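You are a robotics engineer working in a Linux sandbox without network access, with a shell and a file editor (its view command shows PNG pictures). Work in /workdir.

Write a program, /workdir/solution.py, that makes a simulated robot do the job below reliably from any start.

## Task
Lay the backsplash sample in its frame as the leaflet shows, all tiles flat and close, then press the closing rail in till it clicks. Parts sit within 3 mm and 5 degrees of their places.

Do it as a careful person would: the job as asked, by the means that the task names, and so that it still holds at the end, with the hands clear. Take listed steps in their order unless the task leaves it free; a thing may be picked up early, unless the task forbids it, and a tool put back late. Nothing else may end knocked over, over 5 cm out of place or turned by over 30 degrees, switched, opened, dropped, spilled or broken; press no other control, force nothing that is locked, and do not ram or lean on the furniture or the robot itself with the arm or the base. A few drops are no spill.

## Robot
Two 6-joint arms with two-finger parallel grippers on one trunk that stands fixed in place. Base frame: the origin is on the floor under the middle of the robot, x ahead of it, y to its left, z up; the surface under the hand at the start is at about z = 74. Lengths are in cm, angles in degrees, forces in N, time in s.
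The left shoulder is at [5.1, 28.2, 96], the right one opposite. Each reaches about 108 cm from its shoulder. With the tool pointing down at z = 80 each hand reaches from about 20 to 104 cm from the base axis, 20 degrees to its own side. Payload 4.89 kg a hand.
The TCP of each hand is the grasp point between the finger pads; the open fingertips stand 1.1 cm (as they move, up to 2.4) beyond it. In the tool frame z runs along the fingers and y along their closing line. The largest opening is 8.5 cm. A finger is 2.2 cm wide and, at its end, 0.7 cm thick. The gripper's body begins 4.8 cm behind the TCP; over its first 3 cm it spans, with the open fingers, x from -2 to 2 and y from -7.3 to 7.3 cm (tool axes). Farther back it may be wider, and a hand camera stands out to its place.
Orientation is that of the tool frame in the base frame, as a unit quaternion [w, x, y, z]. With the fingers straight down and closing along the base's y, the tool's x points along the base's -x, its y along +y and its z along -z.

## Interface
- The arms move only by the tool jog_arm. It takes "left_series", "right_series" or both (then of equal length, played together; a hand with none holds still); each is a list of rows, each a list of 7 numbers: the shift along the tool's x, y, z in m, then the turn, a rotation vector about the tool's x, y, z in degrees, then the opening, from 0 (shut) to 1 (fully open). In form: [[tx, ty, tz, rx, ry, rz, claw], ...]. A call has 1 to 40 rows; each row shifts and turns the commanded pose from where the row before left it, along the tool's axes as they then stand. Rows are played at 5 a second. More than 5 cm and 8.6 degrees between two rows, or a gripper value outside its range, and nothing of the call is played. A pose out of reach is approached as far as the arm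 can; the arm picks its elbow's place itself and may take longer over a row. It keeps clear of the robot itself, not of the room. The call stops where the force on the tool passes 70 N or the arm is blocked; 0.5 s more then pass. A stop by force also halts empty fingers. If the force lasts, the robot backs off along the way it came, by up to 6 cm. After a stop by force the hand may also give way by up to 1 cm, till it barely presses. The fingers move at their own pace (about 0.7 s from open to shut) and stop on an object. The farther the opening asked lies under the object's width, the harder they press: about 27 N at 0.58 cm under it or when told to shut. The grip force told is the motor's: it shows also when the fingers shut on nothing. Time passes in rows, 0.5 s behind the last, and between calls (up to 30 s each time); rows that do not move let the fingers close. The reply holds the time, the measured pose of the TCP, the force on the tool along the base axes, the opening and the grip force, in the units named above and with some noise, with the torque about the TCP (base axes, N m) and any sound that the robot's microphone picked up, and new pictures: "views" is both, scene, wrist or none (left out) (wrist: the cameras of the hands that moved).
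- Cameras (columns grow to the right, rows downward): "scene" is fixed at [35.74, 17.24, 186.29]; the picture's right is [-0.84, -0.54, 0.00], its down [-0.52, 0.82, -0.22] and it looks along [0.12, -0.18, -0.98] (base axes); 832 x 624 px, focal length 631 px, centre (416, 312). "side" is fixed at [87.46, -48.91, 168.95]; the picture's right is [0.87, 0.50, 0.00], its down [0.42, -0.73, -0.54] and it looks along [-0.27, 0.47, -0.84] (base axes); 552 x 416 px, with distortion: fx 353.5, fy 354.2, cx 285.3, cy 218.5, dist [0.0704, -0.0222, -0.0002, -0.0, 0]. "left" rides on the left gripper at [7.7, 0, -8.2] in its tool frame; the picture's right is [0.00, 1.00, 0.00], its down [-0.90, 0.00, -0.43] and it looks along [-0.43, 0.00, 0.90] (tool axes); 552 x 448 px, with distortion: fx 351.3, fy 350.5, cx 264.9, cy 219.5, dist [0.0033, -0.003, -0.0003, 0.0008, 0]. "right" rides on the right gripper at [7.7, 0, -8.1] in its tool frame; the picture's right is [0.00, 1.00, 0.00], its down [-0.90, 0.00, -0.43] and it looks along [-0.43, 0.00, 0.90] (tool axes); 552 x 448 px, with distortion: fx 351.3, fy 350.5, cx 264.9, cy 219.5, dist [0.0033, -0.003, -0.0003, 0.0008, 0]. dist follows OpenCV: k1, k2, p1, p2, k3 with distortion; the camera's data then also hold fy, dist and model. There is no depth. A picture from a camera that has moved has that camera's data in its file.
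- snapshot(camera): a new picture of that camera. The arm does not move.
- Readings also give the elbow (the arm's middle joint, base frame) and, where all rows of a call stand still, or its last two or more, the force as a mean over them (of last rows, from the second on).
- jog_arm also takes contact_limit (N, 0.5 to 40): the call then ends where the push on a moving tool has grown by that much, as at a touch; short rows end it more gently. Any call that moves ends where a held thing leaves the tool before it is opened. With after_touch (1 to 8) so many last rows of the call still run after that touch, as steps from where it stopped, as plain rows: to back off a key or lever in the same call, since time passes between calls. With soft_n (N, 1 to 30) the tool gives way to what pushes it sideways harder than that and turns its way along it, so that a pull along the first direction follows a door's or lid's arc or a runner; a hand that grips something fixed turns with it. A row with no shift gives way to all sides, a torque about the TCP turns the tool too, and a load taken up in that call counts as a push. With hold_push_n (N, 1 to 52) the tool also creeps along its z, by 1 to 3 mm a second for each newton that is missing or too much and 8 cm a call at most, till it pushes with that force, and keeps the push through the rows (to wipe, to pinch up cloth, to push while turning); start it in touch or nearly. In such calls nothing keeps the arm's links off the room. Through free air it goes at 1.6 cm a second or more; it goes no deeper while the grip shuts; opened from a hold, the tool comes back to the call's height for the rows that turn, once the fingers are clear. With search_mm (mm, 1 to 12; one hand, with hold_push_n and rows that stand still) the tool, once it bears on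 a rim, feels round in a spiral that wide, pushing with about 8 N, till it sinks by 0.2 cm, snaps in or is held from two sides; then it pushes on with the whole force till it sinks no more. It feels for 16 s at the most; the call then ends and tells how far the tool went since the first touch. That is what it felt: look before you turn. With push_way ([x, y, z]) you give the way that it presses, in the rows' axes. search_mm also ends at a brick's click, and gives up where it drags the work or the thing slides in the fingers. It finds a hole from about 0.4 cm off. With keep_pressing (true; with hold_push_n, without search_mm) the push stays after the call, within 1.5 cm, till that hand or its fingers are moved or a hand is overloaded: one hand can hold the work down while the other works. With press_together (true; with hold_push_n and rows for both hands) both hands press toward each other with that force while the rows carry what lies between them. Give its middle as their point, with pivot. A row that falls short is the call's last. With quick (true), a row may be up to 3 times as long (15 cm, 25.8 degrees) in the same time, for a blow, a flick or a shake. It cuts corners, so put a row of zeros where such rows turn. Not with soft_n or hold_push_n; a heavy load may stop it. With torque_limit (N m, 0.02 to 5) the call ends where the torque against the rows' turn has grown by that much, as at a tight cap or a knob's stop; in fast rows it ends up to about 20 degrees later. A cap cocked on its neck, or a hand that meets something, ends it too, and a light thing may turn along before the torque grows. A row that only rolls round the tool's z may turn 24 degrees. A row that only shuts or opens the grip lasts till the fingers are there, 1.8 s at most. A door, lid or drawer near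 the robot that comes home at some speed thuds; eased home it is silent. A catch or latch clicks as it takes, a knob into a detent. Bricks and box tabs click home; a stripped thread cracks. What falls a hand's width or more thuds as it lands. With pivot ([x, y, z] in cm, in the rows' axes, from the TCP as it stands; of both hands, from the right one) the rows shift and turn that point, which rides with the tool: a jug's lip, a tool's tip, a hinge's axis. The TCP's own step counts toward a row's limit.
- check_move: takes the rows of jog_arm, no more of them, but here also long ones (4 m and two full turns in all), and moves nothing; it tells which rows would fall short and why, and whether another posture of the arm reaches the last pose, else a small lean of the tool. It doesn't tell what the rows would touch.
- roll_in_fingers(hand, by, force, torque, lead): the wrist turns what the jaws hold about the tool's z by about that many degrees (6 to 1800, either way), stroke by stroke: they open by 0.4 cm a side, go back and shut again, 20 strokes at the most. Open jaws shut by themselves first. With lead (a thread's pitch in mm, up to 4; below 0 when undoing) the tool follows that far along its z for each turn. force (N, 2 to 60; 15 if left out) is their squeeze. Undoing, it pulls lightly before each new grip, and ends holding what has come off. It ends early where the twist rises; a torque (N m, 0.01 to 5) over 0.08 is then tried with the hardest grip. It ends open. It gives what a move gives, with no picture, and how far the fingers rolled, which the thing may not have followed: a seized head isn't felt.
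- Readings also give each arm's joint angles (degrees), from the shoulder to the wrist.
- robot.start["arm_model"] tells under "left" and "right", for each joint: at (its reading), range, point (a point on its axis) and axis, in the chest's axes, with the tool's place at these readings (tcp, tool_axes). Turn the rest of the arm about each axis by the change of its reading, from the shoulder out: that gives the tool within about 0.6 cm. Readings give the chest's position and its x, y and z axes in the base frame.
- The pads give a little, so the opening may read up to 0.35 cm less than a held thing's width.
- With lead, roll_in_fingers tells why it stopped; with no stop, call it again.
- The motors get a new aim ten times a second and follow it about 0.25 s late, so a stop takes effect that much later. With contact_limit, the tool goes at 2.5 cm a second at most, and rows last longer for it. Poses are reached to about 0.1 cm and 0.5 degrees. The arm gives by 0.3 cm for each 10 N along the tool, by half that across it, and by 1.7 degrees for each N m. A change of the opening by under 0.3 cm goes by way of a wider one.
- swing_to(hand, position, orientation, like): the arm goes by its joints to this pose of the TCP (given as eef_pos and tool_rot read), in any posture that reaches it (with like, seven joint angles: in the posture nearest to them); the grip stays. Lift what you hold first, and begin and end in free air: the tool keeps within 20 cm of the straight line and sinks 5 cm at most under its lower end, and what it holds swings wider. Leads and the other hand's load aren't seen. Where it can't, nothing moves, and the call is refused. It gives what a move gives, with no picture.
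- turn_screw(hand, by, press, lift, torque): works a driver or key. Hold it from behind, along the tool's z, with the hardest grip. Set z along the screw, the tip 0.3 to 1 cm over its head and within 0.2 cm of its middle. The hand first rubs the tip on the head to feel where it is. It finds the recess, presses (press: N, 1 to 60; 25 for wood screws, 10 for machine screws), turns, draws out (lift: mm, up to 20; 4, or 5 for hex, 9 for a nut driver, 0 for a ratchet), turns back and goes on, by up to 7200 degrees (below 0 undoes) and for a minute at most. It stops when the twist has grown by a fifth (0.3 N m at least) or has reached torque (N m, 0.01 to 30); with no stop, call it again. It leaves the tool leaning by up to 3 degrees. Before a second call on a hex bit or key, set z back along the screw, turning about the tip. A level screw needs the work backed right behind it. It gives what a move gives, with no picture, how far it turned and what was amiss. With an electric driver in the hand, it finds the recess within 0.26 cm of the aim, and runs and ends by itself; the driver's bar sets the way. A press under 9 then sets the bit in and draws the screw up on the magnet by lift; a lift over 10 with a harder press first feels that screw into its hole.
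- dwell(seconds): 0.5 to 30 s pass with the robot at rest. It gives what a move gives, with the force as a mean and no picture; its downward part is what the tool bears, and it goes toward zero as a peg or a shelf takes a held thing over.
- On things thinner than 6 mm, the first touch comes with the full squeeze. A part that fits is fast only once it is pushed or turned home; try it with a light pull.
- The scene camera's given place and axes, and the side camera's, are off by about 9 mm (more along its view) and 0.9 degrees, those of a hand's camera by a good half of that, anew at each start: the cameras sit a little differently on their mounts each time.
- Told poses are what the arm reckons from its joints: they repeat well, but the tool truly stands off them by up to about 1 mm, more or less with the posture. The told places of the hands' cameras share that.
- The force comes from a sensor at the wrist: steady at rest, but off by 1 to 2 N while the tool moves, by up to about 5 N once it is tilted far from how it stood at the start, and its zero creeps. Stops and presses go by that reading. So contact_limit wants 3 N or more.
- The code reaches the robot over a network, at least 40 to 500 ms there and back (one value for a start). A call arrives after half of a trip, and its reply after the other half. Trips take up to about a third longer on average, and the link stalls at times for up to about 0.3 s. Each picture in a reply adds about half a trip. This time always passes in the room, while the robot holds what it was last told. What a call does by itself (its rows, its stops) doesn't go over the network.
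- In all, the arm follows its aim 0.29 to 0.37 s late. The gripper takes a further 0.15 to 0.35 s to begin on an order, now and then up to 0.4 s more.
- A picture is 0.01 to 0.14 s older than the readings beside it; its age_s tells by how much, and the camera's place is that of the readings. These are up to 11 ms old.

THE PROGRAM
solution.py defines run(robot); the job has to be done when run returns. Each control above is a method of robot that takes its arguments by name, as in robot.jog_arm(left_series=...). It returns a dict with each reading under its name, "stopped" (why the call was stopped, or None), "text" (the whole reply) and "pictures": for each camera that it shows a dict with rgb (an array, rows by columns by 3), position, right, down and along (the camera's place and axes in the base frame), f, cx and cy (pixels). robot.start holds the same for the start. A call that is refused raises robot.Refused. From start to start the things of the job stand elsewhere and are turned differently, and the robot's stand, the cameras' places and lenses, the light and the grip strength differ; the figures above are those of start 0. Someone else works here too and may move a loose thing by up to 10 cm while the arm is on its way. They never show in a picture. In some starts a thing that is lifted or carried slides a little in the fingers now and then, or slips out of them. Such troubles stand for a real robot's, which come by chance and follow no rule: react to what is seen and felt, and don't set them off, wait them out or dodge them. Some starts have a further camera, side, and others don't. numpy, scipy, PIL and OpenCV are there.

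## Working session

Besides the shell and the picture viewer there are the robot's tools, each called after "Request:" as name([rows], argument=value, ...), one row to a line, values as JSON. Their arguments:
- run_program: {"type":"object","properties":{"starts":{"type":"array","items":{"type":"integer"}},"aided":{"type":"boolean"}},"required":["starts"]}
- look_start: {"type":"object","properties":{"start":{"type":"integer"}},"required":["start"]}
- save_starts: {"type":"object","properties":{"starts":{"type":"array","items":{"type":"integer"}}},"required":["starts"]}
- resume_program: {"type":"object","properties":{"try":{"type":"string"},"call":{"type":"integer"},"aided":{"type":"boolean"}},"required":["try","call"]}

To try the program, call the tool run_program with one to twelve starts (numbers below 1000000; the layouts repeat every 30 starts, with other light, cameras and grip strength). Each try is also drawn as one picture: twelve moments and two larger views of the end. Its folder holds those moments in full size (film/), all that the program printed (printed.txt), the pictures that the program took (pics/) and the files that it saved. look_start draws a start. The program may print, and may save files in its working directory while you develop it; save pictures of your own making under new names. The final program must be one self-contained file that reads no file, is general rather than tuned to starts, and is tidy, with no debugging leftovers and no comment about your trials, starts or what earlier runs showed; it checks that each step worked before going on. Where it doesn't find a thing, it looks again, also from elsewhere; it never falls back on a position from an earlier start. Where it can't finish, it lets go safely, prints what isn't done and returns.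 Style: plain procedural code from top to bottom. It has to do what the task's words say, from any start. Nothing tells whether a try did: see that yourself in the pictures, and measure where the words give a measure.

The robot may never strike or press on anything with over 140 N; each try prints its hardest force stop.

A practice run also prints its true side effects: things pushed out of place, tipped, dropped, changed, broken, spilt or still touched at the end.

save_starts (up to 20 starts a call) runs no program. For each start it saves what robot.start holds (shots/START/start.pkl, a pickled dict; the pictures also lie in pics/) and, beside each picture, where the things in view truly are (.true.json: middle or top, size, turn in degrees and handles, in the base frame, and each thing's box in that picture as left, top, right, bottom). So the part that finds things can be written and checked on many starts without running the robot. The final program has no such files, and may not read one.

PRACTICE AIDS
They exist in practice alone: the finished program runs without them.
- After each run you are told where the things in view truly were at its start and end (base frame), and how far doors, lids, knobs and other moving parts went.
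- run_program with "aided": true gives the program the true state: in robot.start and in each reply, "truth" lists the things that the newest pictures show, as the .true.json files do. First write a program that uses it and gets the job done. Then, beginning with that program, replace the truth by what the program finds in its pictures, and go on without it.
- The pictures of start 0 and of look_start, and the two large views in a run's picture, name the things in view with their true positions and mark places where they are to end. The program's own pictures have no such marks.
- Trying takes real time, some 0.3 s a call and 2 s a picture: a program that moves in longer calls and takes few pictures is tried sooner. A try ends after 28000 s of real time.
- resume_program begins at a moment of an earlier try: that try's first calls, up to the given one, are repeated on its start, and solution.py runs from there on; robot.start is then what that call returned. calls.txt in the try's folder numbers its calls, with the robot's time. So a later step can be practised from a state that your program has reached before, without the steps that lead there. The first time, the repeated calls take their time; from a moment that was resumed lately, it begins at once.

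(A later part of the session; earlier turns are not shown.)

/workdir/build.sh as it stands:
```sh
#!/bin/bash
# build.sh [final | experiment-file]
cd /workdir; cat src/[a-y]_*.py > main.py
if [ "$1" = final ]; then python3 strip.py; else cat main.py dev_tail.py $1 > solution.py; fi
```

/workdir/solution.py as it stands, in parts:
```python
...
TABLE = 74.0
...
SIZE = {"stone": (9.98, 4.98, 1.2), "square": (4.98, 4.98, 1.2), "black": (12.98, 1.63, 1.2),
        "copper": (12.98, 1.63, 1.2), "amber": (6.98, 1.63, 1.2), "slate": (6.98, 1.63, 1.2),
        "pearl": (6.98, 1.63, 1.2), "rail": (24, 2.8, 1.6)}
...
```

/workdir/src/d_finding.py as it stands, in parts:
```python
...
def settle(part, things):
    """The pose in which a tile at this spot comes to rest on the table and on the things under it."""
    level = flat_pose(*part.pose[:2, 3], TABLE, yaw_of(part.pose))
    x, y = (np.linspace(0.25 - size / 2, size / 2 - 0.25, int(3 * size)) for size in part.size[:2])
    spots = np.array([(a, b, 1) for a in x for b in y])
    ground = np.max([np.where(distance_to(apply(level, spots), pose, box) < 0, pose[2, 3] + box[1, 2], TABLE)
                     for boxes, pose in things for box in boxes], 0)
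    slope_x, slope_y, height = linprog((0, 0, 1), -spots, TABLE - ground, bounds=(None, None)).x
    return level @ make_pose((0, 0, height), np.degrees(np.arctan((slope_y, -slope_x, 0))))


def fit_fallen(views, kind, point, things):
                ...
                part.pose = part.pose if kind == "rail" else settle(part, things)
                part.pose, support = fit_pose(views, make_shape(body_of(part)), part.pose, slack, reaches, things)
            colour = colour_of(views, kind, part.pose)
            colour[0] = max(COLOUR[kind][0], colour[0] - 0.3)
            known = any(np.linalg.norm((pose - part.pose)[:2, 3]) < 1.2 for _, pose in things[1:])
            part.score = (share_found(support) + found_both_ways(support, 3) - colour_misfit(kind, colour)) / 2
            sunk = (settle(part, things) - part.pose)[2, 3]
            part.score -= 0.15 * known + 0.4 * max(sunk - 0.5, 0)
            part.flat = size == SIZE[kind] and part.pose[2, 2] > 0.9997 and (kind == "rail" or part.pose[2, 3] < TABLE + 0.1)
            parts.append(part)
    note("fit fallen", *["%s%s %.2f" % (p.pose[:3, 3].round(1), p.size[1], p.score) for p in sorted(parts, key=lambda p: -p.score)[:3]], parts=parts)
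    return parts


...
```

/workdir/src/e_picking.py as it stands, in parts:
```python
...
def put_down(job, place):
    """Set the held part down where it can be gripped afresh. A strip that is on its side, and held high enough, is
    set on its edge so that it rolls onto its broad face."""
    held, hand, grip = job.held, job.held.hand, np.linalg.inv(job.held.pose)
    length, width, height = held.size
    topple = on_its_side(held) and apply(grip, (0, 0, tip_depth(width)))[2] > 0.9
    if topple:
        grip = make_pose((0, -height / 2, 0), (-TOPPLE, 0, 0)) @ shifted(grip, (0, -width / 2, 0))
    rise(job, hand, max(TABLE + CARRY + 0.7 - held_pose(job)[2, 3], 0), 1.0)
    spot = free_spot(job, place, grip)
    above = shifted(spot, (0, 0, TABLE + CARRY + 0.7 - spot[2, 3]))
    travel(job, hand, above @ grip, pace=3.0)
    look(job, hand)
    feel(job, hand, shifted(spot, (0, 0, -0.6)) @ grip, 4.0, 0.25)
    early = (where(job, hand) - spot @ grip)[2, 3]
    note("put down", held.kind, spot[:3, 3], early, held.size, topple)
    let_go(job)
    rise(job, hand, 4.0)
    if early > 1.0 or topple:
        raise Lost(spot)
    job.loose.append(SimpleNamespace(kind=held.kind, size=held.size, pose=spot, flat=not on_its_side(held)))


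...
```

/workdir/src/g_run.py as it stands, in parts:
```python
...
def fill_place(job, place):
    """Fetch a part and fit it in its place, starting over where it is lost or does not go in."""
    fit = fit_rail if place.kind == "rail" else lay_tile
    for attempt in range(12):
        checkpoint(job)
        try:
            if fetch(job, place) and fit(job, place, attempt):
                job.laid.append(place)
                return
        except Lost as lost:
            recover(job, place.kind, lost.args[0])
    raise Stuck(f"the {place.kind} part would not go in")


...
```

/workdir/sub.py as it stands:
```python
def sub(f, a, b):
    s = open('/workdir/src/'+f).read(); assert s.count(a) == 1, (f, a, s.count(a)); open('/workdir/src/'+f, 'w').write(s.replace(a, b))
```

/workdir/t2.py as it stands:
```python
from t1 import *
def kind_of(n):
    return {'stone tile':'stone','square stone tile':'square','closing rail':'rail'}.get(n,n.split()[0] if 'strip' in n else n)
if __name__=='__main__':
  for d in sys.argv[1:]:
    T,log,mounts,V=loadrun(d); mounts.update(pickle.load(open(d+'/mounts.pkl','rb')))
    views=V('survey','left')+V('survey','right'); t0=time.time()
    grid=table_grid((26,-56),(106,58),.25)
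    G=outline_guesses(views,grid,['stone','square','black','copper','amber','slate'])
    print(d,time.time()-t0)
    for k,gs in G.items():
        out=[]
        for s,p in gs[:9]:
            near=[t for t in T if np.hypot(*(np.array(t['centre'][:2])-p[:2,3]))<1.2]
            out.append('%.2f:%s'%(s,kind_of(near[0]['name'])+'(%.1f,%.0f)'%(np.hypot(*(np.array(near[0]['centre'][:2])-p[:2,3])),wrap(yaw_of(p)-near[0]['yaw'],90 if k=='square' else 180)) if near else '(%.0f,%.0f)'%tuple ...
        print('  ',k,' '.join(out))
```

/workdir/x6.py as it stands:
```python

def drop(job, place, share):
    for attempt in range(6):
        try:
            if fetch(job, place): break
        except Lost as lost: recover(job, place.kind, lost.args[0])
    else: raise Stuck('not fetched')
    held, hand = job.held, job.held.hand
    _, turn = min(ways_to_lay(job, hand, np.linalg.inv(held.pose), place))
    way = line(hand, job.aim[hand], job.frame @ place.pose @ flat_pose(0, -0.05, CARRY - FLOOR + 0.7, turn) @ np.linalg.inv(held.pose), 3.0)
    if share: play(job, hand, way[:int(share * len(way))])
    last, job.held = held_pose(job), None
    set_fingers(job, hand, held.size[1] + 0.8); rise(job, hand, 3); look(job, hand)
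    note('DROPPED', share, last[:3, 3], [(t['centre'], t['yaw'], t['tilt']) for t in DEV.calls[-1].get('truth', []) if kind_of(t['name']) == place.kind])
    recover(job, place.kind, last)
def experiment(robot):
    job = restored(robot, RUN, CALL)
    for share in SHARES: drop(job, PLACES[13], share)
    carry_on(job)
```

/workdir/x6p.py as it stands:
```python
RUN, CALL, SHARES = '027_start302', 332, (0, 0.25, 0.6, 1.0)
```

```bash
cd /workdir && cat dev_tail.py strip.py sub.py chk.py err.py
```

```text
# ================================================================ development wrapper
import pickle, traceback, time, copy, os
np.set_printoptions(precision=2, suppress=True, linewidth=220)
DEV = SimpleNamespace(calls=[], notes=[], truth=[], job=None, t=0, points={}, base=0)
def kind_of(n):
    return {'stone tile': 'stone', 'square stone tile': 'square', 'closing rail': 'rail'}.get(n, n.split()[0] if 'strip' in n else n)
def note(*a, support=None, view=None, quiet=False, **k):
    if quiet: return
    s = '' if support is None else ' sup %.2f ' % share_found(support) + ' '.join('%d:%d/%d' % (e, g, n) for e, (g, n) in support.items())
    line_ = '#%d t%.0f ' % (DEV.base + len(DEV.calls) - 1, DEV.t) + ' '.join(str(np.round(x, 2)) if isinstance(x, (float, np.ndarray)) else str(x) for x in a) + s
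    DEV.notes.append(dict(text=line_, call=None if view is None else view['call'], mounts=dict(DEV.job.mounts) if DEV.job else None, **k))
    open('notes.txt', 'a').write(line_ + '\n')
def checkpoint(job):
    DEV.points[DEV.base + len(DEV.calls) - 1] = copy.deepcopy({k: v for k, v in vars(job).items() if k not in ('robot', 'reading', 'room')})
    note('checkpoint', len(job.laid))
class Spy:
    def __init__(s, robot): s.r = robot; s.start = robot.start; s.Refused = robot.Refused; s.keep('start', {}, robot.start)
    def keep(s, name, kw, r):
        DEV.t = r['t']
        DEV.calls.append(dict({k: v for k, v in r.items() if k != 'pictures'}, name=name, kw=kw, pictures={c: {k: v for k, v in p.items() if k != 'rgb'} for c, p in r['pictures'].items()}))
        for t in r.get('truth', []):
            if len(DEV.calls) < 50 and not any(o['name'] == t['name'] and np.hypot(*(np.array(o['centre']) - t['centre'])[:2]) < 1 for o in DEV.truth): DEV.truth.append(t)
        extra = [l for l in r['text'].split('\n') if any(w in l for w in ('leant', 'heard', 'sound', 'click', 'thud', 'left the tool'))]
        if extra and name != 'start': note('SAID', *[l[:150] for l in extra])
        return r
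    def __getattr__(s, name): return lambda **kw: s.keep(name, kw, getattr(s.r, name)(**kw))
_look = look
def look(job, hand):
    DEV.job = job; v = _look(job, hand); v['call'] = len(DEV.calls) - 1; return v
def true_step(kind, pose):
    T = [t for t in DEV.calls[-1].get('truth', []) if kind_of(t['name']) == kind]
    if not T: return ''
    c = apply(pose, (0, 0, SIZE[kind][2] / 2 - 0.5 * (kind == 'rail'))); t = min(T, key=lambda t: np.linalg.norm(c - t['centre']))
    return 'true%s y%.1f tilt%s' % (np.round((t['centre'] - c) @ pose[:3, :3], 2), wrap(t['yaw'] - yaw_of(pose), 90), t['tilt'])
def restored(robot, run_dir, call):
    points, room = pickle.load(open('/workdir/runs/%s/points.pkl' % run_dir, 'rb'))
    DEV.base = call
    DEV.job = SimpleNamespace(robot=robot, reading=robot.start, room=room, **dict(dict(sounds=[]), **points[call]))
    for p in DEV.job.loose: p.size = SIZE[p.kind]
    return DEV.job
def carry_on(job, count=14):
    for place in PLACES[len(job.laid):][:count]: fill_place(job, place)
    print('laid', len(job.laid))
_run = run
def run(robot):
    try: globals().get('experiment', _run)(Spy(robot))
    except Exception: print(traceback.format_exc()[-700:])
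    finally:
        pickle.dump((DEV.calls, DEV.notes, DEV.truth), open('log.pkl', 'wb'))
        pickle.dump((DEV.points, DEV.job.room.astype('f') if DEV.job and DEV.job.room is not None else None), open('points.pkl', 'wb'))
import re
out = []
for line in open('main.py'):
    if re.match(r'\s*(if options: )?(note|checkpoint)\(', line): continue
    out.append(line)
open('solution.py', 'w').write(''.join(out))
def sub(f, a, b):
    s = open('/workdir/src/'+f).read(); assert s.count(a) == 1, (f, a, s.count(a)); open('/workdir/src/'+f, 'w').write(s.replace(a, b))
"""chk.py RUNDIR... : short digest of the notes of runs"""
import sys,re,glob
for pat in sys.argv[1:]:
  for d in sorted(glob.glob('runs/'+pat+'*')):
    print('==',d)
    try: L=open(d+'/notes.txt').read().splitlines()
    except OSError: continue
    for l in L:
        l=re.sub(r' sup (\S+).*',r' sup \1',l); w=l.split()[2]; num=lambda k:[float(x) for x in re.findall(r'-?\d+\.?\d*',l[l.index(w):])][k]
        show=w in('SAID','faint','early','not','fallen','fit','dragged','put','pressed','found','calibrated','parts','travel')
        if w=='travel': show=num(4)>120
        if w=='check': show=abs(num(1))>.16 or abs(num(0))>.2 or abs(num(2))>1.6
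        if w=='frame': show=num(3)<.56 or max(abs(num(0)),abs(num(1)))>.3
        if w=='refit': show=num(4)<.5 or ('true' in l and (abs(num(5))>.3 or abs(num(6))>.2))
        if w=='grip': show=num(3)>150
        if w=='rail': show=True
        if w=='pushed': show='True' in l
        if show and l!=locals().get('prev'): print(l[:230])
        prev=l
    print(L[-1][:14])
"""err.py RUN : final errors from the aided log"""
import sys,glob,pickle
from main import *
from t2 import kind_of
np.set_printoptions(precision=2,suppress=True,linewidth=200)
def nominal():
    out=[];v=10
    for row in PATTERN:
        w=5 if SIZE[row[0]][1]>2 else 5/3; u=-10
        for k in row: l=round(SIZE[k][0]); out.append((k,u+l/2,v-w/2)); u+=l
        v-=w
    return out+[('rail',0,-11.5)]
def errors(T):
    f=[t for t in T if t['name']=='sample frame'][-1]; F=np.linalg.inv(flat_pose(*f['centre'][:2],74,f['yaw'])); E=[]
    for k,u,v in nominal():
        c=[(apply(F,t['centre'])-(u,v,2.0 if k!='rail' else 1.8),wrap(t['yaw']-f['yaw'],90 if k=='square' else 180)) for t in T if kind_of(t['name'])==k]
        if not c: E.append([9]*4); continue
        e,y=min(c,key=lambda c:np.linalg.norm(c[0])); E.append(np.r_[e,y])
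    return np.array(E)
if __name__=='__main__':
  for d in sorted(glob.glob('runs/'+sys.argv[1]+'*')):
    calls,notes,_=pickle.load(open(d+'/log.pkl','rb'))
    T=[c['truth'] for c in calls if any(t['name']=='sample frame' for t in c.get('truth',[]))][-1]
    E=errors(T); print(d,'\n u',E[:13,0],'\n v',E[:13,1])
```

```bash
cd /workdir && python3 - <<'E'
from sub import sub
sub('d_finding.py', '''            part.flat = size == SIZE[kind] and part.pose[2, 2] > 0.9997 and (kind == "rail" or part.pose[2, 3] < TABLE + 0.1)
''', '''            level = size == SIZE[kind] and part.pose[2, 2] > np.cos(np.radians(2))
            part.flat = level and (kind == "rail" or part.pose[2, 3] < TABLE + 0.1)
''')
sub('d_finding.py', '"""The pose in which a tile at this spot comes to rest', '"""The pose in which a part at this spot comes to rest')
sub('g_run.py', 'part would not go in")', 'part could not be got into its place")')
E
echo "RUN, CALL, SHARES = '027_start302', 332, (0.25, 1.0, 0)" > x6p.py; ./build.sh "x6.py x6p.py"; python3 -c "import ast;ast.parse(open('solution.py').read())"; ls runs | tail -5
```

```text
027_start310
027_start311
027_start315
027_start316
028_start302
```

Request:
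resume_program(try="027_start302", call=332, aided=true)

```text
start 302: the program ran to its end; ended at 1169 s after 119 calls; force stops 0; side effects: none; picture: runs/029_start302/film.png
truly, at the start (base frame, cm): sample frame middle [70.8, 6.1, 75.3], turned -88.0 degrees; stone tile middle [61.2, 25.0, 74.6], turned -89.0 degrees; stone tile middle [62.4, 39.8, 74.6], turned -96.0 degrees; black strip middle [52.4, -16.9, 74.6], turned -33.0 degrees; amber strip middle [61.3, -34.7, 74.6], turned -173.0 degrees; slate strip middle [45.7, 8.3, 74.6], turned 168.0 degrees; black strip middle [71.9, -16.3, 74.6], turned -110.0 degrees; copper strip middle [61.2, -21.1, 74.6], turned -87.0 degrees; pearl strip middle [43.6, -26.7, 74.6], turned -28.0 degrees; square stone tile middle [43.4, 37.4, 74.6], turned -91.0 degrees; stone tile middle [72.3, 26.7, 74.6], turned 14.0 degrees; square stone tile middle [76.4, -37.9, 74.6], turned -20.0 degrees; stone tile middle [53.0, 28.1, 74.6], turned -90.0 degrees; stone tile middle [87.9, 35.5, 74.6], turned 58.0 degrees; closing rail middle [82.6, -22.8, 75.9], turned -90.0 degrees; drilled stile middle [63.6, -42.5, 85.4], turned -90.0 degrees
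truly, at the end (base frame, cm): sample frame middle [70.8, 6.1, 75.3], turned -88.0 degrees; stone tile middle [78.5, 1.4, 76.0], turned 92.0 degrees; stone tile middle [63.3, 10.9, 76.0], turned 91.0 degrees; black strip middle [73.5, 2.6, 76.0], turned 92.0 degrees; amber strip middle [75.2, -0.3, 76.0], turned -88.0 degrees; slate strip middle [73.2, 12.7, 76.0], turned 92.0 degrees; black strip middle [75.0, 9.7, 76.0], turned 92.0 degrees; copper strip middle [71.7, 9.6, 76.0], turned 92.0 degrees; pearl strip middle [72.0, -0.4, 76.0], turned 92.0 degrees; square stone tile middle [68.2, 13.6, 76.0], turned -178.0 degrees; stone tile middle [78.2, 11.3, 76.0], turned -88.0 degrees; square stone tile middle [68.7, -1.4, 76.0], turned 1.0 degrees; stone tile middle [68.5, 6.1, 76.0], turned -88.0 degrees; stone tile middle [63.4, 0.9, 76.0], turned 92.0 degrees; closing rail middle [59.3, 5.8, 75.8], turned 92.0 degrees; leaflet middle [97.5, 5.2, 87.3], turned -90.0 degrees
Looking for the rail part.
Looking for the rail part.
Looking for the rail part.
Looking for the rail part.
laid 14
```

```bash
cd /workdir && cut -c1-220 runs/029_start302/notes.txt | grep -v " frame " | head -70
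```

```text
#332 t843 grip rail [ 82.5  -22.75  75.6 ] -1.67 right [0. 0.] 4.8 0.0
#337 t858 refit rail [-0.07 -0.02  0.1  -0.07] 0.88 true[ 0.02 -0.08 -0.1 ] y0.1 tilt0 sup 0.85 1:97/100 2:22/45 3:54/55 6:0/4 7:7/8
#340 t865 gripped rail 2.8 44.3 [-0.    0.01  0.06  0.08 -0.08  0.09]
#345 t874 DROPPED 0.25 [ 77.43 -16.6   79.11] [([77.5, -16.7, 75.2], -129.0, 0)]
#352 t894 fallen rail [ 77.43 -16.6   79.11]
#352 t894 fit fallen [ 77.5 -16.6  74.9]2.8 0.93 [ 77.5 -16.6  74.9]2.8 0.93 [ 77.5 -16.6  74.9]2.8 0.93
#352 t894 grip rail [ 77.47 -16.63  74.92] -5.6 right [0. 0.] 4.8 0.0
#356 t912 refit rail [-0.05 -0.01  0.12  0.15] 0.5 true[ 0.02 -0.05 -0.14] y-0.6 tilt0 sup 0.95 1:97/100 2:45/45 3:55/55 6:0/4 7:4/8
#363 t932 fallen rail [ 77.47 -16.63  74.92]
#363 t932 fit fallen [ 77.5 -16.6  75.1]2.8 0.84 [ 77.5 -16.6  75.1]2.8 0.84 [ 77.5 -16.6  75.1]2.8 0.84
#363 t932 grip rail [ 77.49 -16.64  75.05] -5.35 right [0. 0.] 4.8 0.0
#367 t949 refit rail [-0.04  0.05  0.02  0.01] 1.0 true[-0.01 -0.09 -0.18] y-0.5 tilt0 sup 0.96 1:95/100 2:45/45 3:55/55 6:1/4 7:8/8
#370 t956 gripped rail 2.8 45.2 [-0.    0.04 -0.02 -0.22 -0.11  0.03]
#375 t969 DROPPED 1.0 [59.2   5.9  79.62] [([59.3, 5.8, 75.9], 92.0, 0)]
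#382 t985 fallen rail [59.2   5.9  79.62]
#382 t985 fit fallen [59.3  5.8 75.4]2.8 0.95 [59.3  5.8 75.3]2.8 0.92 [59.3  5.8 75.5]2.8 0.86
#382 t985 grip rail [59.34  5.82 75.35] -10.34 left [0. 0.] 4.8 0.0
#387 t1005 refit rail [ 0.06 -0.    0.21 -0.06] 1.0 true[-0.05 -0.01  0.04] y0.3 tilt0 sup 1.00 0:46/46 1:57/57 3:103/103 6:4/4 7:8/8
#390 t1012 gripped rail 2.8 45.1 [ 0.01  0.05 -0.18 -0.4  -0.09 -0.13]
#395 t1027 put down rail [48.   6.  74.9] 0.16 (24, 2.8, 1.6) False
#398 t1032 grip rail [48.   6.  74.9] -14.77 left [0. 0.] 4.8 0.0
#402 t1042 refit rail [-0.06 -0.13  0.01  0.23] 1.0 true[ 0.06  0.03 -0.01] y-0.2 tilt0 sup 0.98 0:45/45 1:54/56 3:102/102 6:2/4 7:8/8
#405 t1049 gripped rail 2.8 44.5 [-0.02 -0.06  0.04  0.08 -0.08  0.06]
#409 t1057 DROPPED 0 [47.8   6.07 78.96] [([47.8, 6.0, 75.2], 90.0, 0)]
#416 t1074 fallen rail [47.8   6.07 78.96]
#416 t1074 fit fallen [47.7  6.1 74.9]2.8 0.91 [47.7  6.1 74.9]2.8 0.91 [47.7  6.1 74.9]2.8 0.91
#416 t1074 checkpoint 13
#416 t1074 grip rail [47.68  6.06 74.94] -14.12 left [0. 0.] 4.8 0.0
#420 t1091 refit rail [ 0.04 -0.02 -0.07 -0.21] 1.0 true[0.02 0.12 0.04] y-0.2 tilt0 sup 1.00 0:45/45 1:56/56 3:101/101 6:4/4 7:8/8
#423 t1098 gripped rail 2.8 44.7 [-0.04  0.03 -0.06 -0.17 -0.09  0.14]
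#428 t1112 put down rail [48.   6.  74.9] 0.03 (24, 2.8, 1.6) False
#431 t1119 checkpoint 13
#431 t1119 grip rail [48.   6.  74.9] -14.77 left [0. 0.] 4.8 0.0
#435 t1129 refit rail [-0.13  0.12  0.1   0.17] 0.75 true[ 0.13  0.08 -0.1 ] y-0.2 tilt0 sup 0.96 0:45/45 1:53/57 3:102/102 6:2/4 7:6/8
#438 t1136 gripped rail 2.8 44.2 [ 0.01  0.01 -0.02 -0.    0.    0.01]
#441 t1141 held rail true[ 0.21  0.01 -0.11] y-0.3 tilt0
#443 t1148 rail at [ 0.06  0.01  1.05  0.16 -0.   -0.1 ] stopped in row 18 (left hand): the force on the tool changed by as much as was asked; the commanded pose now lies on the row's line, as far along as the tool got
#444 t1153 rail at [-0.1   0.19  0.41  0.89 -0.09  0.06] stopped in row 2 (left hand): it sank and bears again, or is held from two sides; the commanded pose is now the measured one
#444 t1153 rail at [-0.1   0.19  0.41  0.89 -0.09  0.06] stopped in row 2 (left hand): it sank and bears again, or is held from two sides; the commanded pose is now the measured one
#444 t1153 rail at [-0.1   0.19  0.41  0.89 -0.09  0.06] stopped in row 2 (left hand): it sank and bears again, or is held from two sides; the commanded pose is now the measured one
#449 t1165 SAID heard: snap
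#451 t1169 pressed 0 0.03 ['heard: snap']
```

View /workdir/runs/029_start302/film.png

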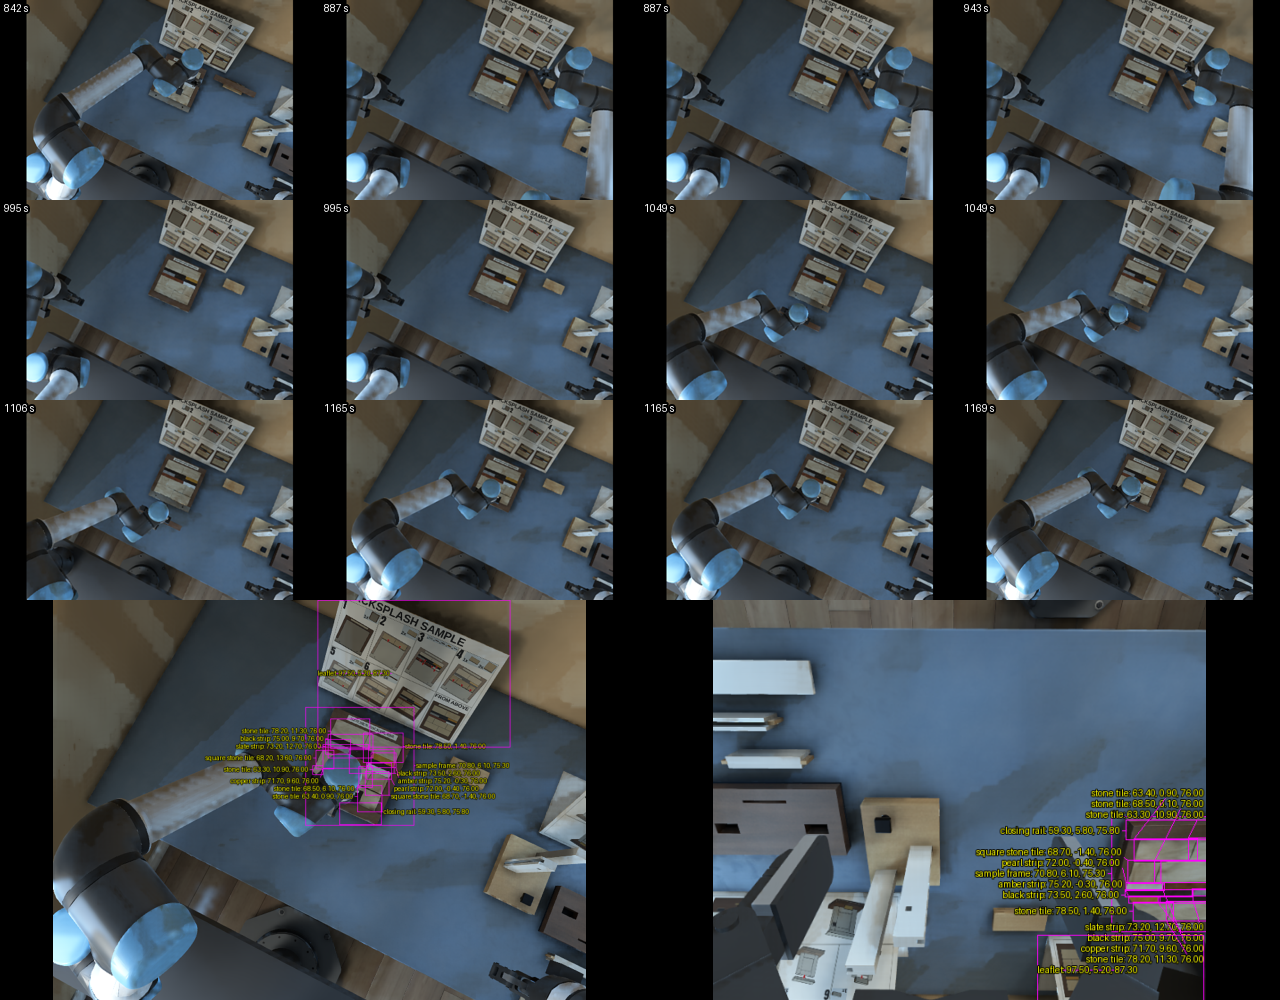

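```bash
cd /workdir; ./build.sh final; wc solution.py; awk 'length>120{print FILENAME": "FNR": "length}' solution.py; grep -n "note(\|checkpoint\|true_step\|truth\|DEV" solution.py; python3 -m pyflakes solution.py 2>&1 | head; python3 - <<'E'
import ast,collections
src=open('/workdir/solution.py').read(); t=ast.parse(src)
names=collections.Counter(n.id for n in ast.walk(t) if isinstance(n,ast.Name) and isinstance(n.ctx,ast.Load))
for n in t.body:
    if isinstance(n,(ast.FunctionDef,ast.ClassDef)) and names[n.name]==0: print('unused',n.name)
    if isinstance(n,ast.Assign):
        for x in ast.walk(n.targets[0]):
            if isinstance(x,ast.Name) and names[x.id]==0: print('unused const',x.id)
for f in ast.walk(t):
    if isinstance(f,ast.FunctionDef):
        st={n.id for n in ast.walk(f) if isinstance(n,ast.Name) and isinstance(n.ctx,ast.Store)}|{a.arg for a in f.args.args}
        ld={n.id for n in ast.walk(f) if isinstance(n,ast.Name) and isinstance(n.ctx,ast.Load)}
        u=st-ld-{'_'}
        if u: print(f.name,u)
E
```

```text
 1444  9378 71266 solution.py
python3.13: No module named pyflakes
unused run
edge_maps {'change'}
put_down {'length'}
```

```bash
cd /workdir && python3 - <<'E'
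from sub import sub
sub('e_picking.py', '''    length, width, height = held.size
    topple''', '''    _, width, height = held.size
    topple''')
E
ls runs/029_start302 runs/029_start302/film | head -50; ./build.sh; python3 -c "import solution"
```

```text
runs/029_start302:
calls.txt
film
film.png
log.pkl
notes.txt
pics
points.pkl
printed.txt
solution.py

runs/029_start302/film:
00_842s.png
01_887s.png
02_887s.png
03_943s.png
04_995s.png
05_995s.png
06_1049s.png
07_1049s.png
08_1106s.png
09_1165s.png
10_1165s.png
11_1169s.png
```

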